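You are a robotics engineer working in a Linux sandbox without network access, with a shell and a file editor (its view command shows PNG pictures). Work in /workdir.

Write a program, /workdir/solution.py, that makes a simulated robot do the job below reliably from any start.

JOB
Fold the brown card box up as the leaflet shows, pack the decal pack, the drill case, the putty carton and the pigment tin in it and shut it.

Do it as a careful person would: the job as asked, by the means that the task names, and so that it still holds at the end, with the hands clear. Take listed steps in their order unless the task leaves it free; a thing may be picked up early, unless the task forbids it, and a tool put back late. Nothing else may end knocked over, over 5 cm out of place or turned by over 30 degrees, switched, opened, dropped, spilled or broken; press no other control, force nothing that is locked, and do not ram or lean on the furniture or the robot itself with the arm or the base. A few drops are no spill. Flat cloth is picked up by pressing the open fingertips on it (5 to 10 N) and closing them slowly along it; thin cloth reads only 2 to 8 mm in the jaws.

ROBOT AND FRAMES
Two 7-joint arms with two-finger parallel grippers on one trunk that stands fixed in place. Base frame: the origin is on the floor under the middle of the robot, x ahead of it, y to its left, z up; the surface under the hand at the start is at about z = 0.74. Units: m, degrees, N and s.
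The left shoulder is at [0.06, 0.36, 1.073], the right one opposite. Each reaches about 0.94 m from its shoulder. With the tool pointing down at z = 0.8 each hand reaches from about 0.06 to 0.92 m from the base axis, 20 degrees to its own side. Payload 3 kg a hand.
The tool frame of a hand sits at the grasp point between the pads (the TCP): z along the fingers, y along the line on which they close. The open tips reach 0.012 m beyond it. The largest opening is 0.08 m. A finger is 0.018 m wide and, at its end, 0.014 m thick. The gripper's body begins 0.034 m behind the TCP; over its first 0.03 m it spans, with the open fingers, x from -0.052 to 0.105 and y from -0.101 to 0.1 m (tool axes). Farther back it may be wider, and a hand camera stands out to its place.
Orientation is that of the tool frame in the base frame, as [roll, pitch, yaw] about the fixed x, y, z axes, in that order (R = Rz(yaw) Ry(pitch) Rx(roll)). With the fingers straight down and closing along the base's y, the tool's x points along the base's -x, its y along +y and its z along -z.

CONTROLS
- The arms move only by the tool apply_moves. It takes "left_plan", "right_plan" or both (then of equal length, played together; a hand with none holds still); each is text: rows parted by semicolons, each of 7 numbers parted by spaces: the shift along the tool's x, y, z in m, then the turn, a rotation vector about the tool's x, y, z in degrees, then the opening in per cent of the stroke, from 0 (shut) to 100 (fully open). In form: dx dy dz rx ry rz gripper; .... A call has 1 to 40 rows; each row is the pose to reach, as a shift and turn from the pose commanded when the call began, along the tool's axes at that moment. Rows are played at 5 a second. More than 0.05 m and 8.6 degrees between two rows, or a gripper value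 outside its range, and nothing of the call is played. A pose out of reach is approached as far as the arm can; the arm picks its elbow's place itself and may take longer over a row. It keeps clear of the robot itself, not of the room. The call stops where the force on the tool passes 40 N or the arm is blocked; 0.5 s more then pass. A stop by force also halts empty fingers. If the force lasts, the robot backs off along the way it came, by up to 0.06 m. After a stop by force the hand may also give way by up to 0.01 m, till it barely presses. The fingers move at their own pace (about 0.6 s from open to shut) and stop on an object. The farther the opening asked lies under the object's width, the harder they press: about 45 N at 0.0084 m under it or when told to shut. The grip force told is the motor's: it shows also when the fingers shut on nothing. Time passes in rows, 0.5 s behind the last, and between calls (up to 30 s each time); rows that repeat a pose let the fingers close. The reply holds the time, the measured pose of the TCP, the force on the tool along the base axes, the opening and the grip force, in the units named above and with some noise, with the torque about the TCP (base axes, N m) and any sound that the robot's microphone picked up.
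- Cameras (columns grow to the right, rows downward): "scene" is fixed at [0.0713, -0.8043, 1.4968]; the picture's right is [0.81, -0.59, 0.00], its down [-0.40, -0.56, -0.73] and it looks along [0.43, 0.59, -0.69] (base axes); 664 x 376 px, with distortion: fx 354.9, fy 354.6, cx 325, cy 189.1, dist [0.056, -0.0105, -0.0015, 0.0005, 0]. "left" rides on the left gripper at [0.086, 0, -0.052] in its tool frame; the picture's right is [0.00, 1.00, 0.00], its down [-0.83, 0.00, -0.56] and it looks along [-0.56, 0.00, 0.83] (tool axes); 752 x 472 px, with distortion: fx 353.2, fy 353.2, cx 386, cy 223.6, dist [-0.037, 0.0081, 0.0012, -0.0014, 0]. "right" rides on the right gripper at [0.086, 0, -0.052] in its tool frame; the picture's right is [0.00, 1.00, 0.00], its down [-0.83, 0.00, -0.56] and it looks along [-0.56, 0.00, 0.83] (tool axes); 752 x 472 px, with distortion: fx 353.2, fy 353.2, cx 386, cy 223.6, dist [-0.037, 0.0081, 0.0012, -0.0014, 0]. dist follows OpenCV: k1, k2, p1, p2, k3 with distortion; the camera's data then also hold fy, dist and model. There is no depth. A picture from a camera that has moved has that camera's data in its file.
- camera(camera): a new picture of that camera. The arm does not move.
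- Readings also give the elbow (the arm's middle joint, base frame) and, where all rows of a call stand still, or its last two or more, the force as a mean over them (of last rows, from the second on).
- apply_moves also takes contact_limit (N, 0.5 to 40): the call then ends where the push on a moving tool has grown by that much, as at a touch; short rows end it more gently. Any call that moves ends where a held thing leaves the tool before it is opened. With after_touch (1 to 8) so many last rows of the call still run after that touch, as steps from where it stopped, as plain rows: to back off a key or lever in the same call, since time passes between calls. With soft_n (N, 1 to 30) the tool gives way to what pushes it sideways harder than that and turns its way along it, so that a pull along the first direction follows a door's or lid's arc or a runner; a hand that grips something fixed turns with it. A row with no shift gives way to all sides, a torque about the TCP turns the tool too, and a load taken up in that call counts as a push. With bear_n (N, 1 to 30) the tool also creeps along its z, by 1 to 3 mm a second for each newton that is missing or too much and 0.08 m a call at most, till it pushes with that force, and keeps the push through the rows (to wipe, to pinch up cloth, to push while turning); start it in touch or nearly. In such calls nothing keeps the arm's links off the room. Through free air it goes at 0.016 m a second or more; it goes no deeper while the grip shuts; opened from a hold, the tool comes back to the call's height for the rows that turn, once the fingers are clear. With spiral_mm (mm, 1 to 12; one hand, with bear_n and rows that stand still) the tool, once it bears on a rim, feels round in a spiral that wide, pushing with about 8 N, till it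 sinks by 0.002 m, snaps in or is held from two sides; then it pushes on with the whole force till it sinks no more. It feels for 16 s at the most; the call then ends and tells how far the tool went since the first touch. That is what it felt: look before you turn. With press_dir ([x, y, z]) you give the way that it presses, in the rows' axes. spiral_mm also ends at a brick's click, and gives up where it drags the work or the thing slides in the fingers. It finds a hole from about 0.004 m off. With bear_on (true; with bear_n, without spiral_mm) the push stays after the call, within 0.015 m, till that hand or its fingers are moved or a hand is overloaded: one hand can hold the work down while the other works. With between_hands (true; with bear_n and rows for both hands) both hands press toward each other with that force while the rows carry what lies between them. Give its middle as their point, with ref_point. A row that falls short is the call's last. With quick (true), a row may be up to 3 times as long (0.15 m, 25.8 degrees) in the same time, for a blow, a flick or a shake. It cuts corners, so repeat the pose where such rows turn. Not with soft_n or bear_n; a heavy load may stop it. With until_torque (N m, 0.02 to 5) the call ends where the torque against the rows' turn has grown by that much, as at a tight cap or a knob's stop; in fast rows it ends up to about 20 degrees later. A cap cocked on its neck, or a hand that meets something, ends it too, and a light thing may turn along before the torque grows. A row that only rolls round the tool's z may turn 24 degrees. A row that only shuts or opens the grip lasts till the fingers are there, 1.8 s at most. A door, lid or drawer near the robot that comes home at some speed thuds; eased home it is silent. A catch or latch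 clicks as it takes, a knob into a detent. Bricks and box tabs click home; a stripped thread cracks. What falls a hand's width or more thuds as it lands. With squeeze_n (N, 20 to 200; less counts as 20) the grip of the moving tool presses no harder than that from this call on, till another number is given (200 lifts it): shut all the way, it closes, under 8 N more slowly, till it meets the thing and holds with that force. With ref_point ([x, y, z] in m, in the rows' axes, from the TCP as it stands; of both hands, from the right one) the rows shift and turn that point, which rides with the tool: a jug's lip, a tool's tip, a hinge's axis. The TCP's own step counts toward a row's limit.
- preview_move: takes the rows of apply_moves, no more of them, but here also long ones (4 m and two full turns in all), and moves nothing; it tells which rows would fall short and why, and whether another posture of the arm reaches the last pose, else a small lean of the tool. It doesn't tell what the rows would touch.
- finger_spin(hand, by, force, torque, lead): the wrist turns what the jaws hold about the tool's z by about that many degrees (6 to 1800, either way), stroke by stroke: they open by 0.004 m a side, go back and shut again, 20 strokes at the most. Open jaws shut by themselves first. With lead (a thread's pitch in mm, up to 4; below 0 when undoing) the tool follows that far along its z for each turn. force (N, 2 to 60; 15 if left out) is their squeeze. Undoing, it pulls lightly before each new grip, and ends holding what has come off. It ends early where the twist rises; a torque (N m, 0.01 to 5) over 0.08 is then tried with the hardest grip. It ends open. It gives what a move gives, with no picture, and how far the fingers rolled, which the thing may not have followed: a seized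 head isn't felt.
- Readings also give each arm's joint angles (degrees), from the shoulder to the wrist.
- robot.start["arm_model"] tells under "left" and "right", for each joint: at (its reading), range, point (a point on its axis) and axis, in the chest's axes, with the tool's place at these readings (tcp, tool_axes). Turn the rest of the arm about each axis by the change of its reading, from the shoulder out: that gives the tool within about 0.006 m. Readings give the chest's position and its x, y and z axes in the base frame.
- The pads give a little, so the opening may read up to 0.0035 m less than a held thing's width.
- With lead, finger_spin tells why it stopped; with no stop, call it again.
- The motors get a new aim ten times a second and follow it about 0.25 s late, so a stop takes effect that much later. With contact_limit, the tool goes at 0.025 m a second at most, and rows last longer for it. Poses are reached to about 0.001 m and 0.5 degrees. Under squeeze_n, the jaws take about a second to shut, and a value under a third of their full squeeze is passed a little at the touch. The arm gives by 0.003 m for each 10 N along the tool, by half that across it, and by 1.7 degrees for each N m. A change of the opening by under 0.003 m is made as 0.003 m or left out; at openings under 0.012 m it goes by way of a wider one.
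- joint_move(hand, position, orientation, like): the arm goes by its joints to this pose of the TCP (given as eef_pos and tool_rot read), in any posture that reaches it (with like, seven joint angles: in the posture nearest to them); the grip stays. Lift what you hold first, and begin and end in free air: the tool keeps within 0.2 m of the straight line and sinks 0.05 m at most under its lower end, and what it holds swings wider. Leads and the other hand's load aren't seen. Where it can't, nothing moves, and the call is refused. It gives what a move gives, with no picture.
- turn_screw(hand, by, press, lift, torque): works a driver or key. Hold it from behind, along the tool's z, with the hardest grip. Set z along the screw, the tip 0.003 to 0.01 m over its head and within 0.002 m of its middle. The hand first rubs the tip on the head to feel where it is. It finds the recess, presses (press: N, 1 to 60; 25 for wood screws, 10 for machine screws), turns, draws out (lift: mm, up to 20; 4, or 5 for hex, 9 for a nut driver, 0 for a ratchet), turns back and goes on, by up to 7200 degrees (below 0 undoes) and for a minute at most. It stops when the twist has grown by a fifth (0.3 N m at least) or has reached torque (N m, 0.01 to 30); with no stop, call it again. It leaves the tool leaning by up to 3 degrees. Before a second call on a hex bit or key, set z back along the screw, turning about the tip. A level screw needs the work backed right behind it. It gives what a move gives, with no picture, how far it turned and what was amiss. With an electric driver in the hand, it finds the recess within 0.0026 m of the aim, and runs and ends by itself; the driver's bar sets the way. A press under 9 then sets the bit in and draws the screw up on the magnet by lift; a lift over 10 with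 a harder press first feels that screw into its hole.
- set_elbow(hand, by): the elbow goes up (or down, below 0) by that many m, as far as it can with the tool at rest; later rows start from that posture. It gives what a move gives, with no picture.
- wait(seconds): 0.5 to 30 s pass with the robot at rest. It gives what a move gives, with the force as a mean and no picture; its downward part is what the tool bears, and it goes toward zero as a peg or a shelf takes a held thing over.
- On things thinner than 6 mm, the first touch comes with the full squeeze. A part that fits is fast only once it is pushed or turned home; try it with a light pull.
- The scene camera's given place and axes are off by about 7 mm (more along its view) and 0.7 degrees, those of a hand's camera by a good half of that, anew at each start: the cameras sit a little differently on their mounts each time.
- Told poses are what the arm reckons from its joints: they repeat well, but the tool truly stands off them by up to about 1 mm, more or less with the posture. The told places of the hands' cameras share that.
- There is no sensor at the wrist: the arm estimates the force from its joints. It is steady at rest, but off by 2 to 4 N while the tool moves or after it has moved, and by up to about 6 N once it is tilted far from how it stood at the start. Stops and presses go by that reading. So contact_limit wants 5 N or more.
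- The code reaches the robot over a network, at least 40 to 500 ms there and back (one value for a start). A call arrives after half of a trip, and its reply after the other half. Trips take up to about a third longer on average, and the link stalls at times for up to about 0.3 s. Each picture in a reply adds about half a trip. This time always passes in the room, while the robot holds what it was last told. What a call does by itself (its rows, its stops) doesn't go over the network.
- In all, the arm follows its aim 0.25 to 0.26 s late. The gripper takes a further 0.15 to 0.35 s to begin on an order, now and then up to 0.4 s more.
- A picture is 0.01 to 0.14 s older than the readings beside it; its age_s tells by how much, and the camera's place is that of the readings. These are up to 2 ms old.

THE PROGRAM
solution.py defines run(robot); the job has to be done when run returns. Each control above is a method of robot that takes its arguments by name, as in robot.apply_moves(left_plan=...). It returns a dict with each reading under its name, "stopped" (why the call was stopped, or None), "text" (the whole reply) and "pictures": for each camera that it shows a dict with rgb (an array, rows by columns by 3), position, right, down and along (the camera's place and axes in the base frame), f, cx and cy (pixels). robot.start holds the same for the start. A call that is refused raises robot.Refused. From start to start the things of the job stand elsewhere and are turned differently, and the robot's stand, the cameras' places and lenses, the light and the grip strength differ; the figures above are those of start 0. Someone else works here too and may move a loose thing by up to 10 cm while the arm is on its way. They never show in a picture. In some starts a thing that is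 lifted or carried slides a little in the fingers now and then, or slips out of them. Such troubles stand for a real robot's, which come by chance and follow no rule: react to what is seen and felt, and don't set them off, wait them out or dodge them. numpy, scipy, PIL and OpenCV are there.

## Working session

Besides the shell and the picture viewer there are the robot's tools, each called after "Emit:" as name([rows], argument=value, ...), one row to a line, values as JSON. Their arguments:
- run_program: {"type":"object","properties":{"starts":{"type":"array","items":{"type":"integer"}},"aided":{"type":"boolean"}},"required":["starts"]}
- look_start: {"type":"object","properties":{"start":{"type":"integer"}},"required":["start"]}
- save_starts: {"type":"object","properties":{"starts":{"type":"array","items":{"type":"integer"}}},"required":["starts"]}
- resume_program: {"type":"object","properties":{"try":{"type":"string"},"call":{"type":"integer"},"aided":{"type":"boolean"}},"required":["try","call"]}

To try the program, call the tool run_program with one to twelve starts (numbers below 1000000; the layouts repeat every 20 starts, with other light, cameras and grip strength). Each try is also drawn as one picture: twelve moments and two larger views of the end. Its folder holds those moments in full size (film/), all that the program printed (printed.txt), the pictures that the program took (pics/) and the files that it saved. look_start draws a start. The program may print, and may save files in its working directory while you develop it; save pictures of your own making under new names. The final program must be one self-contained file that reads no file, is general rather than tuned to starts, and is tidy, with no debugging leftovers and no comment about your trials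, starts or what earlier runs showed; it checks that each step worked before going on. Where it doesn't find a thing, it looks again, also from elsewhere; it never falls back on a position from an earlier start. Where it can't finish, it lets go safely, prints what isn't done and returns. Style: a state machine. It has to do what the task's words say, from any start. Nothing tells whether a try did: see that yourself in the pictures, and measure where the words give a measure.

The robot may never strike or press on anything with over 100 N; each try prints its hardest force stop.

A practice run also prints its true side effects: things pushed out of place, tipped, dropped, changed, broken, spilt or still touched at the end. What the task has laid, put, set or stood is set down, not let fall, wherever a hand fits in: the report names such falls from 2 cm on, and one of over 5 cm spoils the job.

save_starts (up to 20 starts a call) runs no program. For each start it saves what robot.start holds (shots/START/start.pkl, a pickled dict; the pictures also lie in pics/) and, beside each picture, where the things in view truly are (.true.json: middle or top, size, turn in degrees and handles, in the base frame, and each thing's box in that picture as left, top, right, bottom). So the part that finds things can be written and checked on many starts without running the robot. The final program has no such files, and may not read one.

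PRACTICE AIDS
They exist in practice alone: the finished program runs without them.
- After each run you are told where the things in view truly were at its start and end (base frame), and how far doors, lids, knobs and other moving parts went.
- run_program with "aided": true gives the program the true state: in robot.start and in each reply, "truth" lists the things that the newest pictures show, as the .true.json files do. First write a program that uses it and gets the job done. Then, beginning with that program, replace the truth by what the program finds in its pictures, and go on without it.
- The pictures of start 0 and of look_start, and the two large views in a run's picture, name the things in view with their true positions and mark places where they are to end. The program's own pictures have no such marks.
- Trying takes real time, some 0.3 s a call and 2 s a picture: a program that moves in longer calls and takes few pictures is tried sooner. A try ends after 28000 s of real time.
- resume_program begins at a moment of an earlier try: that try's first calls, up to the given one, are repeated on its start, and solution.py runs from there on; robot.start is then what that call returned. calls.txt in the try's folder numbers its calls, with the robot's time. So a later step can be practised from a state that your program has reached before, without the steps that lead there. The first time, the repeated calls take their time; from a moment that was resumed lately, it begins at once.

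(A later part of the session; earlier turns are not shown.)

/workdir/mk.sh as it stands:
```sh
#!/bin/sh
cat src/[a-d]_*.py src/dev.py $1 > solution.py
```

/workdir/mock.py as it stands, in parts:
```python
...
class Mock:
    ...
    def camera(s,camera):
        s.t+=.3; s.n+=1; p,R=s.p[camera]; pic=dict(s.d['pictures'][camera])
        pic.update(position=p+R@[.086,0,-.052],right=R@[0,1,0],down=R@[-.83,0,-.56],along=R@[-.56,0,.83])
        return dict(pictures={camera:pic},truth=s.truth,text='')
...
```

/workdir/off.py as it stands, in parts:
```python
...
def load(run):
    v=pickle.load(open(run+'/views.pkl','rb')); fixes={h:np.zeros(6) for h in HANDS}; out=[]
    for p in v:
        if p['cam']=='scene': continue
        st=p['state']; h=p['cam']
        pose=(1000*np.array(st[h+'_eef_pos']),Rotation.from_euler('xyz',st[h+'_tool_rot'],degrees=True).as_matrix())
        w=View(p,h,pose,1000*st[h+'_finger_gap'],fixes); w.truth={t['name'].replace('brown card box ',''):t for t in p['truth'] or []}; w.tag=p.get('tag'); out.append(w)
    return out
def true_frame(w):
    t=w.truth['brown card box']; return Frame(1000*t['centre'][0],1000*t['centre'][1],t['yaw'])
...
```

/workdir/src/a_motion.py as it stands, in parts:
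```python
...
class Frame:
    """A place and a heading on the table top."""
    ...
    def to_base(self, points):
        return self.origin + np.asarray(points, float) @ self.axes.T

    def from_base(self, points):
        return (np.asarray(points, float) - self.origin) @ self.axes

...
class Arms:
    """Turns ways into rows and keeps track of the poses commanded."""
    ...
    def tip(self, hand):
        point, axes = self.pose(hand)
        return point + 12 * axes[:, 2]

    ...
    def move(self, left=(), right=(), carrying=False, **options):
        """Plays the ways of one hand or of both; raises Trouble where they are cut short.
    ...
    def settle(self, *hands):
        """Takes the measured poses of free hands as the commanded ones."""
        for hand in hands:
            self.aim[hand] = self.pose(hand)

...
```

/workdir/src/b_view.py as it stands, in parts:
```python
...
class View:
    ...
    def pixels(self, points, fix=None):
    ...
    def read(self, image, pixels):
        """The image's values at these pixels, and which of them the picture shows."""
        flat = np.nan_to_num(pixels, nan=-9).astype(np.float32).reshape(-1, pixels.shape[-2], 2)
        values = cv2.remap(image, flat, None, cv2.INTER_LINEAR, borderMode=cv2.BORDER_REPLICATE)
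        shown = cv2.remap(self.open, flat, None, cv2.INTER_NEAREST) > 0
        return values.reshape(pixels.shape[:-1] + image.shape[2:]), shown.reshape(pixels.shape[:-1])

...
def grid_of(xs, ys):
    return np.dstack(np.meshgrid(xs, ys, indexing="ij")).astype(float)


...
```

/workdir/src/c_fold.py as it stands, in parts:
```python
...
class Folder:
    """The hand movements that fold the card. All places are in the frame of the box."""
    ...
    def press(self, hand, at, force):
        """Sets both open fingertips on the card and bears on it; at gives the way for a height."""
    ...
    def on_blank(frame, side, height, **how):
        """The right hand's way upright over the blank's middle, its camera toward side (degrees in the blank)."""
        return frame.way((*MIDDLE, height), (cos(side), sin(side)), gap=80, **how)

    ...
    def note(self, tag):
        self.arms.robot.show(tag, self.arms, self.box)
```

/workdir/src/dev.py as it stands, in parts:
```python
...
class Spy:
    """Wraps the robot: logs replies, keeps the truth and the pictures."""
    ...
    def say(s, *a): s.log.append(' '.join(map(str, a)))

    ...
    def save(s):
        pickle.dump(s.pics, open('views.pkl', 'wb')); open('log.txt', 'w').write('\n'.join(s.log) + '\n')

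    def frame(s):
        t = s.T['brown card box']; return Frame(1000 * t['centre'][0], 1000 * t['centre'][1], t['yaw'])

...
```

Emit:
run_program(starts=[20,21,22,23], aided=true)

```text
start 20: the program ran to its end; ended at 14 s after 9 calls; force stops 1, the hardest at 40 N; side effects: swap box back is still touched; picture: runs/055_start20/film.png
truly, at the start (base frame, m): brown card box middle [0.416, -0.226, 0.741], turned 166.0 degrees; decal pack middle [0.406, 0.125, 0.756], turned -54.0 degrees; brown card box inside top [0.415, -0.227, 0.743], turned 166.0 degrees; drill case middle [0.383, 0.053, 0.756], turned -45.0 degrees; putty carton middle [0.464, 0.162, 0.757], turned -47.0 degrees; pigment tin middle [0.299, 0.068, 0.757], turned -50.0 degrees; brown card box left side middle [0.53, -0.255, 0.741], turned to -0.0 degrees (shut 90.0, open 0.0); folded blue t-shirt middle [0.687, 0.341, 0.771], turned -89.0 degrees; brown card box left front ear middle [0.554, -0.16, 0.741], turned to -0.0 degrees (shut 90.0, open 0.0); brown card box left back ear middle [0.506, -0.349, 0.741], turned to 0.0 degrees (shut 90.0, open 0.0); brown card box front wall middle [0.44, -0.13, 0.741], turned to -0.0 degrees (shut 90.0, open 0.0); brown card box back wall middle [0.392, -0.321, 0.741], turned to -0.0 degrees (shut 90.0, open 0.0); box leaflet middle [0.741, -0.312, 0.873], turned -81.0 degrees; brown card box wall top middle [0.447, -0.101, 0.741], turned to -0.0 degrees (shut 90.0, open 0.0); folded blue t-shirt middle [0.697, 0.345, 0.75], turned -91.0 degrees; brown card box inner wall middle [0.454, -0.073, 0.741], turned to -0.0 degrees (shut 90.0, open 0.0)
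truly, at the end (base frame, m): brown card box middle [0.419, -0.229, 0.741], turned 166.0 degrees; decal pack middle [0.406, 0.125, 0.756], turned -54.0 degrees; brown card box inside top [0.419, -0.23, 0.743], turned 166.0 degrees; drill case middle [0.383, 0.053, 0.756], turned -45.0 degrees; putty carton middle [0.464, 0.162, 0.757], turned -47.0 degrees; pigment tin middle [0.299, 0.068, 0.757], turned -50.0 degrees; brown card box back wall middle [0.396, -0.324, 0.741], turned to 0.0 degrees (shut 90.0, open 0.0); brown card box left side middle [0.534, -0.257, 0.742], turned to 0.1 degrees (shut 90.0, open 0.0); brown card box left back ear middle [0.51, -0.352, 0.742], turned to 0.1 degrees (shut 90.0, open 0.0); brown card box right side middle [0.305, -0.2, 0.742], turned to 0.1 degrees (shut 90.0, open 0.0); brown card box right back ear middle [0.281, -0.295, 0.742], turned to 0.1 degrees (shut 90.0, open 0.0); brown card box lid middle [0.373, -0.414, 0.741], turned to 0.0 degrees (shut 90.0, open 0.0); brown card box front wall middle [0.443, -0.133, 0.742], turned to 0.0 degrees (shut 90.0, open 0.0); brown card box wall top middle [0.45, -0.104, 0.742], turned to 0.0 degrees (shut 90.0, open 0.0); brown card box left lid wing middle [0.476, -0.443, 0.742], turned to 0.0 degrees (shut 90.0, open 0.0); brown card box right lid wing middle [0.269, -0.392, 0.742], turned to 0.0 degrees (shut 90.0, open 0.0)
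truly, parts that move: brown card box left side turns from 90 (shut) to 0 (open) degrees: -0 at the start, -0 to 0.1 on the way, 0.1 at the end; brown card box left front ear turns from 90 (shut) to 0 (open) degrees: -0 at the start, -0 to -0 on the way, -0 at the end; brown card box left back ear turns from 90 (shut) to 0 (open) degrees: 0 at the start, 0 to 0.1 on the way, 0.1 at the end; brown card box front wall turns from 90 (shut) to 0 (open) degrees: -0 at the start, -0 to -0 on the way, 0 at the end; brown card box back wall turns from 90 (shut) to 0 (open) degrees: -0 at the start, -0 to -0 on the way, 0 at the end; brown card box wall top turns from 90 (shut) to 0 (open) degrees: -0 at the start, -0 to -0 on the way, 0 at the end; brown card box inner wall turns from 90 (shut) to 0 (open) degrees: -0 at the start, -0 to -0 on the way, -0 at the end; brown card box right side turns from 90 (shut) to 0 (open) degrees: -0 at the start, -0 to 0.1 on the way, 0.1 at the end
a move ended early (stopped in row 3 (right hand): the force on the tool passed its limit at 40 N (the readings are from after the stop))

start 21: the program ran to its end; ended at 15 s after 9 calls; force stops 1, the hardest at 40 N; side effects: swap box back is still touched; picture: runs/055_start21/film.png
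truly, at the start (base frame, m): brown card box middle [0.464, -0.259, 0.741], turned -153.0 degrees; decal pack middle [0.507, 0.065, 0.756], turned -101.0 degrees; brown card box inside top [0.465, -0.261, 0.743], turned -153.0 degrees; drill case middle [0.439, 0.033, 0.756], turned -92.0 degrees; putty carton middle [0.574, 0.047, 0.757], turned -94.0 degrees; pigment tin middle [0.392, 0.105, 0.757], turned -97.0 degrees; brown card box left back ear middle [0.613, -0.294, 0.741], turned to 0.0 degrees (shut 90.0, open 0.0); brown card box back wall middle [0.508, -0.347, 0.741], turned to -0.0 degrees (shut 90.0, open 0.0); brown card box left lid wing middle [0.646, -0.385, 0.741], turned to 0.0 degrees (shut 90.0, open 0.0); box leaflet middle [0.791, -0.256, 0.873], turned -83.0 degrees; brown card box lid middle [0.549, -0.43, 0.741], turned to 0.0 degrees (shut 90.0, open 0.0); brown card box left side middle [0.57, -0.206, 0.741], turned to -0.0 degrees (shut 90.0, open 0.0); brown card box lid flap middle [0.589, -0.509, 0.741], turned to 0.0 degrees (shut 90.0, open 0.0); brown card box right back ear middle [0.402, -0.399, 0.741], turned to 0.0 degrees (shut 90.0, open 0.0); brown card box right lid wing middle [0.455, -0.481, 0.741], turned to 0.0 degrees (shut 90.0, open 0.0); supplies board middle [0.482, 0.058, 0.744], turned -97.0 degrees
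truly, at the end (base frame, m): brown card box middle [0.465, -0.261, 0.741], turned -154.0 degrees; decal pack middle [0.507, 0.065, 0.756], turned -101.0 degrees; brown card box inside top [0.466, -0.262, 0.743], turned -154.0 degrees; drill case middle [0.439, 0.033, 0.756], turned -92.0 degrees; putty carton middle [0.574, 0.047, 0.757], turned -94.0 degrees; pigment tin middle [0.392, 0.105, 0.757], turned -97.0 degrees; brown card box back wall middle [0.509, -0.349, 0.741], turned to 0.0 degrees (shut 90.0, open 0.0); brown card box right side middle [0.359, -0.313, 0.742], turned to 0.0 degrees (shut 90.0, open 0.0); brown card box right back ear middle [0.403, -0.401, 0.742], turned to 0.1 degrees (shut 90.0, open 0.0); brown card box left side middle [0.571, -0.208, 0.742], turned to 0.0 degrees (shut 90.0, open 0.0); brown card box left back ear middle [0.614, -0.295, 0.742], turned to 0.1 degrees (shut 90.0, open 0.0); brown card box front wall middle [0.421, -0.173, 0.742], turned to 0.0 degrees (shut 90.0, open 0.0); brown card box lid middle [0.55, -0.432, 0.741], turned to -0.0 degrees (shut 90.0, open 0.0); brown card box wall top middle [0.408, -0.146, 0.742], turned to -0.0 degrees (shut 90.0, open 0.0); brown card box right front ear middle [0.316, -0.226, 0.742], turned to -0.0 degrees (shut 90.0, open 0.0); brown card box right lid wing middle [0.456, -0.482, 0.742], turned to 0.0 degrees (shut 90.0, open 0.0)
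truly, parts that move: brown card box left back ear turns from 90 (shut) to 0 (open) degrees: 0 at the start, 0 to 0.1 on the way, 0.1 at the end; brown card box back wall turns from 90 (shut) to 0 (open) degrees: -0 at the start, -0 to -0 on the way, 0 at the end; brown card box left lid wing turns from 90 (shut) to 0 (open) degrees: 0 at the start, 0 to 0 on the way, 0 at the end; brown card box lid turns from 90 (shut) to 0 (open) degrees: 0 at the start, 0 to 0 on the way, -0 at the end; brown card box left side turns from 90 (shut) to 0 (open) degrees: -0 at the start, -0 to -0 on the way, 0 at the end; brown card box lid flap turns from 90 (shut) to 0 (open) degrees: 0 at the start, 0 to 0 on the way, 0 at the end; brown card box right back ear turns from 90 (shut) to 0 (open) degrees: 0 at the start, 0 to 0.1 on the way, 0.1 at the end; brown card box right lid wing turns from 90 (shut) to 0 (open) degrees: 0 at the start, 0 to 0 on the way, 0 at the end
a move ended early (stopped in row 2 (right hand): the force on the tool passed its limit at 40 N (the readings are from after the stop))

start 22: the program ran to its end; ended at 17 s after 9 calls; force stops 1, the hardest at 40 N; side effects: none; picture: runs/055_start22/film.png
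truly, at the start (base frame, m): brown card box middle [0.481, -0.178, 0.741], turned 160.0 degrees; decal pack middle [0.484, 0.257, 0.756], turned 29.0 degrees; brown card box inside top [0.48, -0.179, 0.743], turned 160.0 degrees; drill case middle [0.553, 0.224, 0.756], turned 38.0 degrees; putty carton middle [0.456, 0.319, 0.757], turned 36.0 degrees; pigment tin middle [0.528, 0.143, 0.757], turned 33.0 degrees; supplies board middle [0.506, 0.242, 0.744], turned 33.0 degrees; brown card box left side middle [0.592, -0.218, 0.741], turned to -0.0 degrees (shut 90.0, open 0.0); box leaflet middle [0.815, -0.153, 0.873], turned -90.0 degrees; brown card box left front ear middle [0.625, -0.126, 0.741], turned to -0.0 degrees (shut 90.0, open 0.0); brown card box front wall middle [0.514, -0.085, 0.741], turned to -0.0 degrees (shut 90.0, open 0.0); brown card box left back ear middle [0.559, -0.309, 0.741], turned to 0.0 degrees (shut 90.0, open 0.0); brown card box wall top middle [0.524, -0.057, 0.741], turned to -0.0 degrees (shut 90.0, open 0.0); brown card box inner wall middle [0.534, -0.029, 0.741], turned to -0.0 degrees (shut 90.0, open 0.0); brown card box back wall middle [0.448, -0.27, 0.741], turned to -0.0 degrees (shut 90.0, open 0.0); brown card box left lid wing middle [0.516, -0.397, 0.741], turned to 0.0 degrees (shut 90.0, open 0.0)
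truly, at the end (base frame, m): brown card box middle [0.459, -0.224, 0.742], turned 167.0 degrees; decal pack middle [0.484, 0.257, 0.756], turned 29.0 degrees; brown card box inside top [0.459, -0.226, 0.743], turned 167.0 degrees; drill case middle [0.553, 0.224, 0.756], turned 38.0 degrees; putty carton middle [0.456, 0.319, 0.757], turned 36.0 degrees; pigment tin middle [0.528, 0.143, 0.757], turned 33.0 degrees; brown card box back wall middle [0.437, -0.32, 0.742], turned to -0.0 degrees (shut 90.0, open 0.0); brown card box left back ear middle [0.552, -0.346, 0.742], turned to 0.3 degrees (shut 90.0, open 0.0); brown card box right back ear middle [0.322, -0.292, 0.742], turned to 0.3 degrees (shut 90.0, open 0.0); brown card box left side middle [0.574, -0.251, 0.742], turned to 0.3 degrees (shut 90.0, open 0.0); brown card box right side middle [0.344, -0.197, 0.742], turned to 0.2 degrees (shut 90.0, open 0.0); brown card box lid middle [0.416, -0.41, 0.742], turned to -0.0 degrees (shut 90.0, open 0.0); brown card box front wall middle [0.482, -0.128, 0.741], turned to 0.0 degrees (shut 90.0, open 0.0); brown card box left lid wing middle [0.519, -0.438, 0.742], turned to 0.1 degrees (shut 90.0, open 0.0); brown card box right lid wing middle [0.311, -0.389, 0.742], turned to 0.0 degrees (shut 90.0, open 0.0); brown card box wall top middle [0.488, -0.099, 0.742], turned to 0.0 degrees (shut 90.0, open 0.0)
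truly, parts that move: brown card box left side turns from 90 (shut) to 0 (open) degrees: -0 at the start, -0 to 0.3 on the way, 0.3 at the end; brown card box left front ear turns from 90 (shut) to 0 (open) degrees: -0 at the start, -0 to -0 on the way, -0 at the end; brown card box front wall turns from 90 (shut) to 0 (open) degrees: -0 at the start, -0 to -0 on the way, 0 at the end; brown card box left back ear turns from 90 (shut) to 0 (open) degrees: 0 at the start, 0 to 0.3 on the way, 0.3 at the end; brown card box wall top turns from 90 (shut) to 0 (open) degrees: -0 at the start, -0 to -0 on the way, 0 at the end; brown card box inner wall turns from 90 (shut) to 0 (open) degrees: -0 at the start, -0 to -0 on the way, -0 at the end; brown card box back wall turns from 90 (shut) to 0 (open) degrees: -0 at the start, -0 to -0 on the way, -0 at the end; brown card box left lid wing turns from 90 (shut) to 0 (open) degrees: 0 at the start, 0 to 0.1 on the way, 0.1 at the end
a move ended early (stopped in row 14 (right hand): the force on the tool passed its limit at 40 N (the readings are from after the stop))

start 23: the program ran to its end; ended at 18 s after 9 calls; force stops 1, the hardest at 40 N; side effects: swap box is still touched; picture: runs/055_start23/film.png
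truly, at the start (base frame, m): brown card box middle [0.437, -0.297, 0.741], turned -8.0 degrees; decal pack middle [0.392, 0.14, 0.756], turned 168.0 degrees; brown card box inside top [0.437, -0.295, 0.743], turned -8.0 degrees; drill case middle [0.362, 0.209, 0.756], turned 177.0 degrees; putty carton middle [0.373, 0.074, 0.757], turned 175.0 degrees; pigment tin middle [0.434, 0.254, 0.757], turned 172.0 degrees; supplies board middle [0.386, 0.165, 0.744], turned 172.0 degrees; box leaflet middle [0.8, -0.192, 0.873], turned -82.0 degrees; brown card box right back ear middle [0.568, -0.218, 0.741], turned to 0.0 degrees (shut 90.0, open 0.0); brown card box right side middle [0.553, -0.314, 0.741], turned to -0.0 degrees (shut 90.0, open 0.0); folded blue t-shirt middle [0.687, 0.341, 0.771], turned -89.0 degrees; brown card box right front ear middle [0.539, -0.411, 0.741], turned to -0.0 degrees (shut 90.0, open 0.0); brown card box right lid wing middle [0.571, -0.121, 0.741], turned to 0.0 degrees (shut 90.0, open 0.0); brown card box lid flap middle [0.478, -0.02, 0.741], turned to 0.0 degrees (shut 90.0, open 0.0); brown card box back wall middle [0.451, -0.2, 0.741], turned to -0.0 degrees (shut 90.0, open 0.0); folded blue t-shirt middle [0.697, 0.345, 0.75], turned -91.0 degrees
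truly, at the end (base frame, m): brown card box middle [0.436, -0.3, 0.741], turned -7.0 degrees; decal pack middle [0.392, 0.14, 0.756], turned 168.0 degrees; brown card box inside top [0.436, -0.298, 0.743], turned -7.0 degrees; drill case middle [0.362, 0.209, 0.756], turned 177.0 degrees; putty carton middle [0.373, 0.074, 0.757], turned 175.0 degrees; pigment tin middle [0.434, 0.254, 0.757], turned 172.0 degrees; brown card box back wall middle [0.449, -0.202, 0.741], turned to 0.0 degrees (shut 90.0, open 0.0); brown card box left side middle [0.319, -0.284, 0.742], turned to 0.1 degrees (shut 90.0, open 0.0); brown card box right side middle [0.553, -0.315, 0.742], turned to 0.1 degrees (shut 90.0, open 0.0); brown card box left back ear middle [0.332, -0.188, 0.742], turned to 0.1 degrees (shut 90.0, open 0.0); brown card box right back ear middle [0.566, -0.218, 0.742], turned to 0.1 degrees (shut 90.0, open 0.0); brown card box front wall middle [0.424, -0.397, 0.741], turned to 0.0 degrees (shut 90.0, open 0.0); brown card box lid middle [0.461, -0.11, 0.741], turned to -0.0 degrees (shut 90.0, open 0.0); brown card box wall top middle [0.42, -0.427, 0.742], turned to -0.0 degrees (shut 90.0, open 0.0); brown card box left front ear middle [0.307, -0.381, 0.742], turned to 0.0 degrees (shut 90.0, open 0.0); brown card box right front ear middle [0.541, -0.411, 0.742], turned to 0.0 degrees (shut 90.0, open 0.0)
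truly, parts that move: brown card box right back ear turns from 90 (shut) to 0 (open) degrees: 0 at the start, 0 to 0.1 on the way, 0.1 at the end; brown card box right side turns from 90 (shut) to 0 (open) degrees: -0 at the start, -0 to 0.1 on the way, 0.1 at the end; brown card box right front ear turns from 90 (shut) to 0 (open) degrees: -0 at the start, -0 to -0 on the way, 0 at the end; brown card box right lid wing turns from 90 (shut) to 0 (open) degrees: 0 at the start, 0 to 0 on the way, 0 at the end; brown card box lid flap turns from 90 (shut) to 0 (open) degrees: 0 at the start, 0 to 0 on the way, 0 at the end; brown card box back wall turns from 90 (shut) to 0 (open) degrees: -0 at the start, -0 to -0 on the way, 0 at the end; brown card box left side turns from 90 (shut) to 0 (open) degrees: -0 at the start, -0 to 0.1 on the way, 0.1 at the end; brown card box left back ear turns from 90 (shut) to 0 (open) degrees: 0 at the start, 0 to 0.1 on the way, 0.1 at the end
a move ended early (stopped in row 6 (right hand): the force on the tool passed its limit at 40 N (the readings are from after the stop))
```

```bash
cd /workdir; for d in $(ls -d runs/055*); do echo $d; cat $d/log.txt; done
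```

```text
runs/055_start20
coarse 0.9492295
fit 118 0.33 {'left': array([ 0.9,  1.5, -3. , -0.3, -0.1,  0.1]), 'right': array([-0.9, -1.5,  2.8, -0. ,  0.5, -0.3])}
#3 2s survey l[-39 -419 459] g80 F[1 -1 1] r[-139 -31 459] g80 F[-2 1 -1] | box [-2.2 -0.2 0.4] 
place 370.0 50.0 187 False edge 240.0 room 8.572628413931866 path 22 -101.65863021186215
   >> 7 ['stopped in row 3 (right hand): the force on the tool passed its limit at 40 N (the readings are from after the stop); the commande']
a move ended early (stopped in row 3 (right hand): the force on the tool passed its limit at 40 N (the readings are from after the stop))
#7 13s trouble r[-9 49 3] g80 F[2 0 2] | box [-5.9 1.9 0.4] 
runs/055_start21
coarse 0.95851636
fit 118 0.34 {'left': array([ 2.6, -0.2, -3.9, -0.1,  0.1, -0.1]), 'right': array([-2.6,  0.2, -1. ,  0.3,  0.2,  0.1])}
#3 2s survey l[-275 -344 460] g80 F[-1 1 -2] r[-97 15 460] g80 F[2 0 -1] | box [-3.4 0. 0.6] 
place 430.0 30.0 175 False edge 282.57978723404256 room 14.151255663630756 path 23 -76.38154011590319
   >> 7 ['stopped in row 2 (right hand): the force on the tool passed its limit at 40 N (the readings are from after the stop); the commande']
a move ended early (stopped in row 2 (right hand): the force on the tool passed its limit at 40 N (the readings are from after the stop))
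#7 14s trouble r[-1 46 3] g80 F[1 0 2] | box [-3.4 2.3 -0.4] 
runs/055_start22
coarse 0.8925326
fit 130 0.35 {'left': array([ 1.9,  2.1,  1.2, -0.3,  0.3, -0.2]), 'right': array([-1.9, -2.1, -7.7,  0.1,  0.4, -0. ])}
#3 2s survey l[49 -351 460] g80 F[0 0 0] r[-87 26 460] g80 F[-1 0 -3] | box [1. 1.8 -0.3] 
place 460.0 -110.0 189 False edge 325.0 room 13.260113433303076 path 11 5.9267227908276965
   >> 7 ['stopped in row 14 (right hand): the force on the tool passed its limit at 40 N (the readings are from after the stop); the command']
a move ended early (stopped in row 14 (right hand): the force on the tool passed its limit at 40 N (the readings are from after the stop))
#7 17s trouble r[-2 107 3] g80 F[2 2 -1] | box [6.2 52.5 6.7] 
runs/055_start23
coarse 0.9829462
fit 132 0.36 {'left': array([-1. , -1. ,  7.1, -0.1,  0. ,  0.1]), 'right': array([ 1. ,  1. , -2. , -0. , -0.4,  0. ])}
#3 2s survey l[49 485 460] g80 F[-1 1 1] r[108 89 460] g80 F[-1 1 0] | box [1.4 5.5 0.5] 
place 475.0 -280.0 193 False edge 240.0 room 11.719785287219935 path 54 24.129829136425325
   >> 7 ['stopped in row 6 (right hand): the force on the tool passed its limit at 40 N (the readings are from after the stop); the commande']
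a move ended early (stopped in row 6 (right hand): the force on the tool passed its limit at 40 N (the readings are from after the stop))
#7 17s trouble r[-1 40 3] g80 F[0 1 0] | box [0.9 2.4 1.5] 
```

```bash
cd /workdir && ls -ld --time-style=full-iso runs/055*; ls -l --time-style=full-iso runs/055_start2[01]/ | head -30; grep -n "bear_n" e*.py old_c_fold.py lib.py | head; cat runs/055_start21/calls.txt
```

```text
drwxr-xr-x 4 agent agent 4096 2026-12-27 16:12:05.278793939 +0000 runs/055_start20
drwxr-xr-x 4 agent agent 4096 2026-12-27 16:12:17.186793404 +0000 runs/055_start21
drwxr-xr-x 4 agent agent 4096 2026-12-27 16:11:50.398794607 +0000 runs/055_start22
drwxr-xr-x 4 agent agent 4096 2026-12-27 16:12:18.542793343 +0000 runs/055_start23
runs/055_start20/:
total 8364
-rw-r--r-- 1 agent agent     159 1970-01-01 00:00:00.000000000 +0000 calls.txt
drwxr-xr-x 2 agent agent    4096 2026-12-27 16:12:05.270793939 +0000 film
-rw-r--r-- 1 agent agent 1013484 1970-01-01 00:00:00.000000000 +0000 film.png
-rw-r--r-- 1 agent agent     666 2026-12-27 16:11:25.094347155 +0000 log.txt
drwxr-xr-x 2 agent agent    4096 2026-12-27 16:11:25.063782501 +0000 pics
-rw-r--r-- 1 agent agent     138 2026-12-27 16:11:22.099968193 +0000 printed.txt
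-rw-r--r-- 1 agent agent   46072 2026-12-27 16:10:48.223510314 +0000 solution.py
-rw-r--r-- 1 agent agent 7477246 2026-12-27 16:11:25.090795744 +0000 views.pkl

runs/055_start21/:
total 8380
-rw-r--r-- 1 agent agent     161 1970-01-01 00:00:00.000000000 +0000 calls.txt
drwxr-xr-x 2 agent agent    4096 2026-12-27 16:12:17.174793405 +0000 film
-rw-r--r-- 1 agent agent 1029469 1970-01-01 00:00:00.000000000 +0000 film.png
-rw-r--r-- 1 agent agent     678 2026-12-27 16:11:30.073252077 +0000 log.txt
drwxr-xr-x 2 agent agent    4096 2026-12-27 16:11:30.043147360 +0000 pics
-rw-r--r-- 1 agent agent     138 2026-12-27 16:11:26.403208888 +0000 printed.txt
-rw-r--r-- 1 agent agent   46072 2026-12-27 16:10:48.383142035 +0000 solution.py
-rw-r--r-- 1 agent agent 7477362 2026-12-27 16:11:30.068871145 +0000 views.pkl
1 2.2 s apply_moves
2 2.4 s camera
3 2.6 s camera
4 10.4 s apply_moves
5 10.6 s camera
6 13.5 s apply_moves
7 14.5 s apply_moves
8 14.7 s camera
9 14.9 s camera
```

```bash
cd /workdir && cat > e21.py <<'E'


def run(robot):
    spy = Spy(robot); arms = Arms(spy); f = Folder(arms)
    try:
        box = f.box = spy.frame() if 'brown card box' in spy.T else None
        if box is None: return
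        k = int(round(box.x)) 
        variant = {481: (8, 12), 448: (12, 20), 502: (0, 4), 510: (6, 30)}[min((481, 448, 502, 510), key=lambda v: abs(v - k))]
        spy.say(variant)
        side = 235 - box.yaw
        arms.move(right=[f.on_blank(box, side, 120, rest=1)]); arms.settle('right')
        bear, step = variant
        h = f.press("right", lambda height, **how: f.on_blank(box, side, height, **how), 8)
        f.note('pressed')
        for dx, dy, dw in ((0, -80, 0), (-60, -80, 0), (-60, -80, 25), (0, 0, 0)):
            goal = Frame(box.x + dx, box.y + dy, box.yaw + dw)
            if bear:
                arms.settle('right'); h = f.box.from_base(arms.tip('right'))[2]
            arms.move(right=[f.on_blank(goal, side, h, step=step)], **({'bear_n': bear} if bear else {}))
            spy.say(arms.heard[:600].replace('\n', ' | ') if dx == 0 and dy else '')
            f.box = goal
            spy.camera(camera='right'); f.note('dragged')
    except Trouble as e: spy.say(e); f.note('trouble')
    finally: spy.pics = []; spy.save()
E
./mk.sh e21.py
```

```text
(no output)
```

Emit:
run_program(starts=[2,4,5,6], aided=true)

```text
start 2: the program ran to its end; ended at 7 s after 3 calls; force stops 1, the hardest at 40 N; side effects: swap box back is still touched; picture: runs/056_start2/film.png
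truly, at the start (base frame, m): brown card box middle [0.481, -0.178, 0.741], turned 160.0 degrees; decal pack middle [0.484, 0.257, 0.756], turned 29.0 degrees; brown card box inside top [0.48, -0.179, 0.743], turned 160.0 degrees; drill case middle [0.553, 0.224, 0.756], turned 38.0 degrees; putty carton middle [0.456, 0.319, 0.757], turned 36.0 degrees; pigment tin middle [0.528, 0.143, 0.757], turned 33.0 degrees; brown card box left side middle [0.592, -0.218, 0.741], turned to -0.0 degrees (shut 90.0, open 0.0); brown card box left front ear middle [0.625, -0.126, 0.741], turned to -0.0 degrees (shut 90.0, open 0.0); brown card box left back ear middle [0.559, -0.309, 0.741], turned to 0.0 degrees (shut 90.0, open 0.0); box leaflet middle [0.815, -0.153, 0.873], turned -90.0 degrees; brown card box front wall middle [0.514, -0.085, 0.741], turned to -0.0 degrees (shut 90.0, open 0.0); brown card box back wall middle [0.448, -0.27, 0.741], turned to -0.0 degrees (shut 90.0, open 0.0); brown card box wall top middle [0.524, -0.057, 0.741], turned to -0.0 degrees (shut 90.0, open 0.0); brown card box inner wall middle [0.534, -0.029, 0.741], turned to -0.0 degrees (shut 90.0, open 0.0); supplies board middle [0.506, 0.242, 0.744], turned 33.0 degrees; brown card box left lid wing middle [0.516, -0.397, 0.741], turned to 0.0 degrees (shut 90.0, open 0.0)
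truly, at the end (base frame, m): brown card box middle [0.481, -0.204, 0.741], turned 161.0 degrees; decal pack middle [0.484, 0.257, 0.756], turned 29.0 degrees; brown card box inside top [0.481, -0.206, 0.743], turned 161.0 degrees; drill case middle [0.553, 0.224, 0.756], turned 38.0 degrees; putty carton middle [0.456, 0.319, 0.757], turned 36.0 degrees; pigment tin middle [0.528, 0.143, 0.757], turned 33.0 degrees; brown card box back wall middle [0.449, -0.297, 0.741], turned to 0.0 degrees (shut 90.0, open 0.0); brown card box left back ear middle [0.561, -0.335, 0.742], turned to 0.2 degrees (shut 90.0, open 0.0); brown card box lid middle [0.419, -0.385, 0.742], turned to 0.0 degrees (shut 90.0, open 0.0); brown card box right back ear middle [0.338, -0.258, 0.742], turned to 0.1 degrees (shut 90.0, open 0.0); brown card box left side middle [0.593, -0.242, 0.742], turned to 0.1 degrees (shut 90.0, open 0.0); brown card box left lid wing middle [0.519, -0.423, 0.742], turned to 0.0 degrees (shut 90.0, open 0.0); brown card box right side middle [0.369, -0.165, 0.742], turned to 0.2 degrees (shut 90.0, open 0.0); brown card box right lid wing middle [0.317, -0.353, 0.742], turned to 0.0 degrees (shut 90.0, open 0.0); brown card box front wall middle [0.513, -0.111, 0.742], turned to 0.0 degrees (shut 90.0, open 0.0); brown card box lid flap middle [0.39, -0.468, 0.742], turned to 0.0 degrees (shut 90.0, open 0.0)
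truly, parts that move: brown card box left side turns from 90 (shut) to 0 (open) degrees: -0 at the start, -0 to 0.1 on the way, 0.1 at the end; brown card box left front ear turns from 90 (shut) to 0 (open) degrees: -0 at the start, -0 to -0 on the way, -0 at the end; brown card box left back ear turns from 90 (shut) to 0 (open) degrees: 0 at the start, 0 to 0.2 on the way, 0.2 at the end; brown card box front wall turns from 90 (shut) to 0 (open) degrees: -0 at the start, -0 to -0 on the way, 0 at the end; brown card box back wall turns from 90 (shut) to 0 (open) degrees: -0 at the start, -0 to -0 on the way, 0 at the end; brown card box wall top turns from 90 (shut) to 0 (open) degrees: -0 at the start, -0 to -0 on the way, -0 at the end; brown card box inner wall turns from 90 (shut) to 0 (open) degrees: -0 at the start, -0 to -0 on the way, -0 at the end; brown card box left lid wing turns from 90 (shut) to 0 (open) degrees: 0 at the start, 0 to 0 on the way, 0 at the end

start 4: the program ran to its end; ended at 6 s after 3 calls; force stops 1, the hardest at 40 N; side effects: none; picture: runs/056_start4/film.png
truly, at the start (base frame, m): brown card box middle [0.448, -0.187, 0.741], turned 165.0 degrees; decal pack middle [0.62, 0.138, 0.756], turned -90.0 degrees; brown card box inside top [0.447, -0.189, 0.743], turned 165.0 degrees; drill case middle [0.559, 0.093, 0.756], turned -81.0 degrees; putty carton middle [0.689, 0.133, 0.757], turned -83.0 degrees; pigment tin middle [0.5, 0.154, 0.757], turned -86.0 degrees; brown card box left side middle [0.562, -0.217, 0.741], turned to -0.0 degrees (shut 90.0, open 0.0); brown card box left back ear middle [0.537, -0.311, 0.741], turned to 0.0 degrees (shut 90.0, open 0.0); brown card box back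 wall middle [0.423, -0.282, 0.741], turned to -0.0 degrees (shut 90.0, open 0.0); box leaflet middle [0.779, -0.271, 0.873], turned -77.0 degrees; brown card box left front ear middle [0.587, -0.123, 0.741], turned to -0.0 degrees (shut 90.0, open 0.0); brown card box left lid wing middle [0.502, -0.402, 0.741], turned to 0.0 degrees (shut 90.0, open 0.0); supplies board middle [0.597, 0.126, 0.744], turned -86.0 degrees; brown card box front wall middle [0.473, -0.092, 0.741], turned to -0.0 degrees (shut 90.0, open 0.0); brown card box lid middle [0.399, -0.372, 0.741], turned to -0.0 degrees (shut 90.0, open 0.0); brown card box wall top middle [0.48, -0.063, 0.741], turned to -0.0 degrees (shut 90.0, open 0.0)
truly, at the end (base frame, m): brown card box middle [0.448, -0.204, 0.741], turned 166.0 degrees; decal pack middle [0.62, 0.138, 0.756], turned -90.0 degrees; brown card box inside top [0.447, -0.206, 0.743], turned 166.0 degrees; drill case middle [0.559, 0.093, 0.756], turned -81.0 degrees; putty carton middle [0.689, 0.133, 0.757], turned -83.0 degrees; pigment tin middle [0.5, 0.154, 0.757], turned -86.0 degrees; brown card box back wall middle [0.424, -0.3, 0.741], turned to 0.0 degrees (shut 90.0, open 0.0); brown card box left back ear middle [0.538, -0.328, 0.742], turned to 0.4 degrees (shut 90.0, open 0.0); brown card box left side middle [0.562, -0.233, 0.742], turned to 0.4 degrees (shut 90.0, open 0.0); brown card box right back ear middle [0.309, -0.27, 0.742], turned to 0.2 degrees (shut 90.0, open 0.0); brown card box lid middle [0.401, -0.39, 0.742], turned to -0.0 degrees (shut 90.0, open 0.0); brown card box right side middle [0.333, -0.176, 0.742], turned to 0.2 degrees (shut 90.0, open 0.0); brown card box front wall middle [0.472, -0.109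, 0.742], turned to 0.1 degrees (shut 90.0, open 0.0); brown card box right lid wing middle [0.297, -0.367, 0.742], turned to 0.0 degrees (shut 90.0, open 0.0); brown card box wall top middle [0.479, -0.08, 0.742], turned to -0.0 degrees (shut 90.0, open 0.0); brown card box left front ear middle [0.586, -0.138, 0.742], turned to -0.0 degrees (shut 90.0, open 0.0)
truly, parts that move: brown card box left side turns from 90 (shut) to 0 (open) degrees: -0 at the start, -0 to 0.4 on the way, 0.4 at the end; brown card box left back ear turns from 90 (shut) to 0 (open) degrees: 0 at the start, 0 to 0.4 on the way, 0.4 at the end; brown card box back wall turns from 90 (shut) to 0 (open) degrees: -0 at the start, -0 to -0 on the way, 0 at the end; brown card box left front ear turns from 90 (shut) to 0 (open) degrees: -0 at the start, -0 to -0 on the way, -0 at the end; brown card box left lid wing turns from 90 (shut) to 0 (open) degrees: 0 at the start, 0 to 0.1 on the way, 0.1 at the end; brown card box front wall turns from 90 (shut) to 0 (open) degrees: -0 at the start, -0 to 0.1 on the way, 0.1 at the end; brown card box lid turns from 90 (shut) to 0 (open) degrees: -0 at the start, -0 to -0 on the way, -0 at the end; brown card box wall top turns from 90 (shut) to 0 (open) degrees: -0 at the start, -0 to -0 on the way, -0 at the end

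start 5: the program ran to its end; ended at 20 s after 10 calls; force stops 0; side effects: swap box is still touched; swap box back is still touched; picture: runs/056_start5/film.png
truly, at the start (base frame, m): brown card box middle [0.502, -0.159, 0.741], turned 161.0 degrees; decal pack middle [0.487, 0.15, 0.756], turned -72.0 degrees; brown card box inside top [0.502, -0.161, 0.743], turned 161.0 degrees; drill case middle [0.442, 0.089, 0.756], turned -63.0 degrees; putty carton middle [0.554, 0.165, 0.757], turned -65.0 degrees; pigment tin middle [0.367, 0.129, 0.757], turned -68.0 degrees; brown card box left side middle [0.614, -0.198, 0.741], turned to -0.0 degrees (shut 90.0, open 0.0); brown card box left back ear middle [0.582, -0.29, 0.741], turned to 0.0 degrees (shut 90.0, open 0.0); brown card box left front ear middle [0.646, -0.105, 0.741], turned to -0.0 degrees (shut 90.0, open 0.0); box leaflet middle [0.792, -0.078, 0.873], turned -74.0 degrees; brown card box back wall middle [0.47, -0.252, 0.741], turned to -0.0 degrees (shut 90.0, open 0.0); brown card box left lid wing middle [0.54, -0.378, 0.741], turned to 0.0 degrees (shut 90.0, open 0.0); brown card box front wall middle [0.534, -0.066, 0.741], turned to -0.0 degrees (shut 90.0, open 0.0); brown card box wall top middle [0.544, -0.038, 0.741], turned to -0.0 degrees (shut 90.0, open 0.0); brown card box lid middle [0.44, -0.34, 0.741], turned to 0.0 degrees (shut 90.0, open 0.0); supplies board middle [0.468, 0.132, 0.744], turned -68.0 degrees
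truly, at the end (base frame, m): brown card box middle [0.514, -0.148, 0.741], turned 152.0 degrees; decal pack middle [0.487, 0.15, 0.756], turned -72.0 degrees; brown card box inside top [0.514, -0.149, 0.743], turned 152.0 degrees; drill case middle [0.442, 0.089, 0.756], turned -63.0 degrees; putty carton middle [0.554, 0.165, 0.757], turned -65.0 degrees; pigment tin middle [0.367, 0.129, 0.757], turned -68.0 degrees; brown card box back wall middle [0.469, -0.235, 0.741], turned to 0.0 degrees (shut 90.0, open 0.0); brown card box left back ear middle [0.573, -0.289, 0.742], turned to 0.2 degrees (shut 90.0, open 0.0); brown card box right back ear middle [0.365, -0.179, 0.742], turned to 0.3 degrees (shut 90.0, open 0.0); brown card box lid middle [0.425, -0.317, 0.741], turned to -0.0 degrees (shut 90.0, open 0.0); brown card box left side middle [0.619, -0.203, 0.742], turned to 0.2 degrees (shut 90.0, open 0.0); brown card box right side middle [0.41, -0.093, 0.742], turned to 0.2 degrees (shut 90.0, open 0.0); brown card box front wall middle [0.56, -0.061, 0.742], turned to -0.0 degrees (shut 90.0, open 0.0); brown card box left lid wing middle [0.519, -0.37, 0.742], turned to 0.1 degrees (shut 90.0, open 0.0); brown card box right lid wing middle [0.329, -0.27, 0.742], turned to 0.1 degrees (shut 90.0, open 0.0); brown card box wall top middle [0.574, -0.034, 0.742], turned to 0.0 degrees (shut 90.0, open 0.0)
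truly, parts that move: brown card box left side turns from 90 (shut) to 0 (open) degrees: -0 at the start, -0 to 0.2 on the way, 0.2 at the end; brown card box left back ear turns from 90 (shut) to 0 (open) degrees: 0 at the start, 0 to 0.2 on the way, 0.2 at the end; brown card box left front ear turns from 90 (shut) to 0 (open) degrees: -0 at the start, -0 to -0 on the way, -0 at the end; brown card box back wall turns from 90 (shut) to 0 (open) degrees: -0 at the start, -0 to -0 on the way, 0 at the end; brown card box left lid wing turns from 90 (shut) to 0 (open) degrees: 0 at the start, 0 to 0.1 on the way, 0.1 at the end; brown card box front wall turns from 90 (shut) to 0 (open) degrees: -0 at the start, -0 to -0 on the way, -0 at the end; brown card box wall top turns from 90 (shut) to 0 (open) degrees: -0 at the start, -0 to -0 on the way, 0 at the end; brown card box lid turns from 90 (shut) to 0 (open) degrees: 0 at the start, 0 to 0 on the way, -0 at the end

start 6: the program ran to its end; ended at 9 s after 7 calls; force stops 1, the hardest at 40 N; side effects: none; picture: runs/056_start6/film.png
truly, at the start (base frame, m): brown card box middle [0.51, -0.171, 0.741], turned -178.0 degrees; decal pack middle [0.425, 0.103, 0.756], turned 85.0 degrees; brown card box inside top [0.51, -0.173, 0.743], turned -178.0 degrees; drill case middle [0.49, 0.142, 0.756], turned 94.0 degrees; putty carton middle [0.357, 0.115, 0.757], turned 92.0 degrees; pigment tin middle [0.543, 0.076, 0.757], turned 89.0 degrees; brown card box back wall middle [0.514, -0.269, 0.741], turned to -0.0 degrees (shut 90.0, open 0.0); brown card box lid middle [0.517, -0.362, 0.741], turned to 0.0 degrees (shut 90.0, open 0.0); brown card box left back ear middle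 [0.631, -0.264, 0.741], turned to 0.0 degrees (shut 90.0, open 0.0); brown card box left lid wing middle [0.624, -0.361, 0.741], turned to 0.0 degrees (shut 90.0, open 0.0); supplies board middle [0.449, 0.113, 0.744], turned 89.0 degrees; brown card box left side middle [0.628, -0.166, 0.741], turned to -0.0 degrees (shut 90.0, open 0.0); brown card box lid flap middle [0.521, -0.451, 0.741], turned to 0.0 degrees (shut 90.0, open 0.0); brown card box right back ear middle [0.396, -0.273, 0.741], turned to 0.0 degrees (shut 90.0, open 0.0); brown card box right lid wing middle [0.411, -0.37, 0.741], turned to 0.0 degrees (shut 90.0, open 0.0); box leaflet middle [0.82, -0.217, 0.873], turned -81.0 degrees
truly, at the end (base frame, m): brown card box middle [0.481, -0.216, 0.741], turned -175.0 degrees; decal pack middle [0.425, 0.103, 0.756], turned 85.0 degrees; brown card box inside top [0.481, -0.218, 0.743], turned -175.0 degrees; drill case middle [0.49, 0.142, 0.756], turned 94.0 degrees; pigment tin middle [0.543, 0.076, 0.757], turned 89.0 degrees; brown card box back wall middle [0.489, -0.314, 0.741], turned to -0.0 degrees (shut 90.0, open 0.0); brown card box right back ear middle [0.371, -0.323, 0.742], turned to 0.2 degrees (shut 90.0, open 0.0); brown card box right side middle [0.363, -0.226, 0.742], turned to 0.3 degrees (shut 90.0, open 0.0); brown card box lid middle [0.496, -0.407, 0.741], turned to -0.0 degrees (shut 90.0, open 0.0); brown card box right lid wing middle [0.39, -0.419, 0.742], turned to 0.1 degrees (shut 90.0, open 0.0); brown card box left back ear middle [0.606, -0.304, 0.742], turned to 0.3 degrees (shut 90.0, open 0.0); brown card box left side middle [0.599, -0.207, 0.742], turned to 0.4 degrees (shut 90.0, open 0.0); brown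 card box front wall middle [0.473, -0.118, 0.742], turned to 0.0 degrees (shut 90.0, open 0.0); brown card box left lid wing middle [0.603, -0.402, 0.742], turned to 0.1 degrees (shut 90.0, open 0.0); brown card box right front ear middle [0.356, -0.129, 0.742], turned to 0.5 degrees (shut 90.0, open 0.0); brown card box lid flap middle [0.503, -0.495, 0.742], turned to 0.0 degrees (shut 90.0, open 0.0)
truly, parts that move: brown card box back wall turns from 90 (shut) to 0 (open) degrees: -0 at the start, -0 to -0 on the way, -0 at the end; brown card box lid turns from 90 (shut) to 0 (open) degrees: 0 at the start, 0 to 0 on the way, -0 at the end; brown card box left back ear turns from 90 (shut) to 0 (open) degrees: 0 at the start, 0 to 0.3 on the way, 0.3 at the end; brown card box left lid wing turns from 90 (shut) to 0 (open) degrees: 0 at the start, 0 to 0.1 on the way, 0.1 at the end; brown card box left side turns from 90 (shut) to 0 (open) degrees: -0 at the start, -0 to 0.4 on the way, 0.4 at the end; brown card box lid flap turns from 90 (shut) to 0 (open) degrees: 0 at the start, 0 to 0 on the way, 0 at the end; brown card box right back ear turns from 90 (shut) to 0 (open) degrees: 0 at the start, 0 to 0.2 on the way, 0.2 at the end; brown card box right lid wing turns from 90 (shut) to 0 (open) degrees: 0 at the start, 0 to 0.1 on the way, 0.1 at the end
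```

```bash
cd /workdir; for d in $(ls -d runs/056*); do echo $d; cut -c1-260 $d/log.txt; done
```

```text
runs/056_start2
(8, 12)
#2 5s pressed l[129 -539 328] g80 F[0 1 1] r[-1 45 3] g80 F[2 -1 10] | box [0. 0. 0.] 
   >> 3 ['stopped in row 7 (right hand): the force on the tool passed its limit at 40 N (the readings are from after the stop); the commande']
a move ended early (stopped in row 7 (right hand): the force on the tool passed its limit at 40 N (the readings are from after the stop))
#3 7s trouble r[-23 106 3] g80 F[-1 -1 3] | box [-8.9 24.4 1. ] 
runs/056_start4
(12, 20)
#2 5s pressed l[-80 -425 304] g80 F[1 -1 -1] r[-1 45 3] g80 F[2 1 11] | box [0. 0. 0.] 
   >> 3 ['stopped in row 4 (right hand): the force on the tool passed its limit at 40 N (the readings are from after the stop); the commande']
a move ended early (stopped in row 4 (right hand): the force on the tool passed its limit at 40 N (the readings are from after the stop))
#3 6s trouble r[-10 76 3] g80 F[1 0 0] | box [-4.4 16.4 1. ] 
runs/056_start5
(0, 4)
#2 5s pressed l[102 -407 294] g80 F[-1 1 0] r[0 45 3] g80 F[-2 0 8] | box [0. 0. 0.] 
time_s: 9.2 | left_eef_pos: [0.5379, 0.2593, 1.0457] | left_tool_rot: [-180.0, 0.1, -179.9] | left_ft_force: [0.2, -0.3, 0.4] | left_ft_torque: [0.05, 0.04, -0.05] | left_finger_gap: 0.0799 | left_finger_force: 0.1 | left_joint angles: [6.5, -8.5, 5.2, 132.2, 
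#4 9s dragged r[0 44 3] g80 F[-1 -3 8] | box [14.5 -26.7 1. ] 

#6 13s dragged r[-1 45 3] g80 F[-5 -1 7] | box [-10.1 -32. 0. ] 

#8 15s dragged r[1 45 3] g80 F[3 1 13] | box [-27. -27.3 -22. ] 

#10 20s dragged r[0 45 3] g80 F[-1 5 10] | box [-7.8 -14.3 -9. ] 
runs/056_start6
(6, 30)
#2 5s pressed l[26 -389 323] g80 F[0 1 0] r[0 46 3] g80 F[3 2 11] | box [0. 0. 0.] 
time_s: 6.0 | left_eef_pos: [0.4707, 0.2166, 1.0746] | left_tool_rot: [-179.9, 0.1, 179.9] | left_ft_force: [0.2, 0.2, 0.1] | left_ft_torque: [-0.06, 0.02, 0.01] | left_finger_gap: 0.0799 | left_finger_force: 0.1 | left_joint angles: [12.2, -19.7, 6.6, 139.0, 
#4 6s dragged r[-1 44 3] g80 F[1 -5 8] | box [-1.3 -36. 3. ] 

#6 8s dragged r[-1 46 3] g80 F[-4 0 6] | box [-32.1 -31.9 2. ] 
   >> 7 ['stopped in row 3 (right hand): the force on the tool passed its limit at 40 N (the readings are from after the stop); the commande']
a move ended early (stopped in row 3 (right hand): the force on the tool passed its limit at 40 N (the readings are from after the stop))
#7 9s trouble r[-3 45 3] g80 F[1 0 0] | box [-32.2 -33.9 3. ] 
```

```bash
cd /workdir && cat off.py && cat > t6.py <<'E'
from off import *
vs=load('runs/015_start5')
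print([(v.tag,v.hand) for v in vs])
outs=[]
for v in vs:
    if v.hand!='right': continue
    b=true_frame(v)
    G=grid_of(np.arange(-170,170,.4),np.arange(-200,320,.4)); P=b.to_base(np.dstack([G,np.full(G.shape[:2],3)]))
    im,sh=v.read(v.rgb,v.pixels(P)); im=np.clip((im-np.median(im[sh]))*2.2+150,0,255).astype(np.uint8)[...,::-1].copy()
    for x in range(-160,170,20): cv2.line(im,(0,int((x+170)/.4)),(12,int((x+170)/.4)),(0,0,0)); cv2.putText(im,str(x),(14,int((x+170)/.4)+4),0,.4,(0,0,0))
    for y in range(-200,320,20): cv2.line(im,(int((y+200)/.4),0),(int((y+200)/.4),12),(0,0,0)); cv2.putText(im,str(y),(int((y+200)/.4)-10,24),0,.4,(0,0,0))
    outs.append(im)
cv2.imwrite('v/a.png',outs[min(1,len(outs)-1)])
E
python3 t6.py
```

```text
import pickle,glob,time,sys
for f in sorted(glob.glob('src/[ab]_*.py')): exec(open(f).read())
np.set_printoptions(precision=1,suppress=True,linewidth=200)
def load(run):
    v=pickle.load(open(run+'/views.pkl','rb')); fixes={h:np.zeros(6) for h in HANDS}; out=[]
    for p in v:
        if p['cam']=='scene': continue
        st=p['state']; h=p['cam']
        pose=(1000*np.array(st[h+'_eef_pos']),Rotation.from_euler('xyz',st[h+'_tool_rot'],degrees=True).as_matrix())
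        w=View(p,h,pose,1000*st[h+'_finger_gap'],fixes); w.truth={t['name'].replace('brown card box ',''):t for t in p['truth'] or []}; w.tag=p.get('tag'); out.append(w)
    return out
def true_frame(w):
    t=w.truth['brown card box']; return Frame(1000*t['centre'][0],1000*t['centre'][1],t['yaw'])
def diff(a,b): return np.r_[b.from_base(a.origin)[:2],wrap(a.yaw-b.yaw)]
def start_views(s,fixes):
    d=pickle.load(open(f'shots/{s}/start.pkl','rb'))
    return [View(d['pictures'][h],h,(1000*np.array(d[h+'_eef_pos']),Rotation.from_euler('xyz',d[h+'_tool_rot'],degrees=True).as_matrix()),80,fixes) for h in HANDS]
[(None, 'right'), (None, 'left'), (None, 'right'), (None, 'left'), (None, 'right'), (None, 'left')]
```

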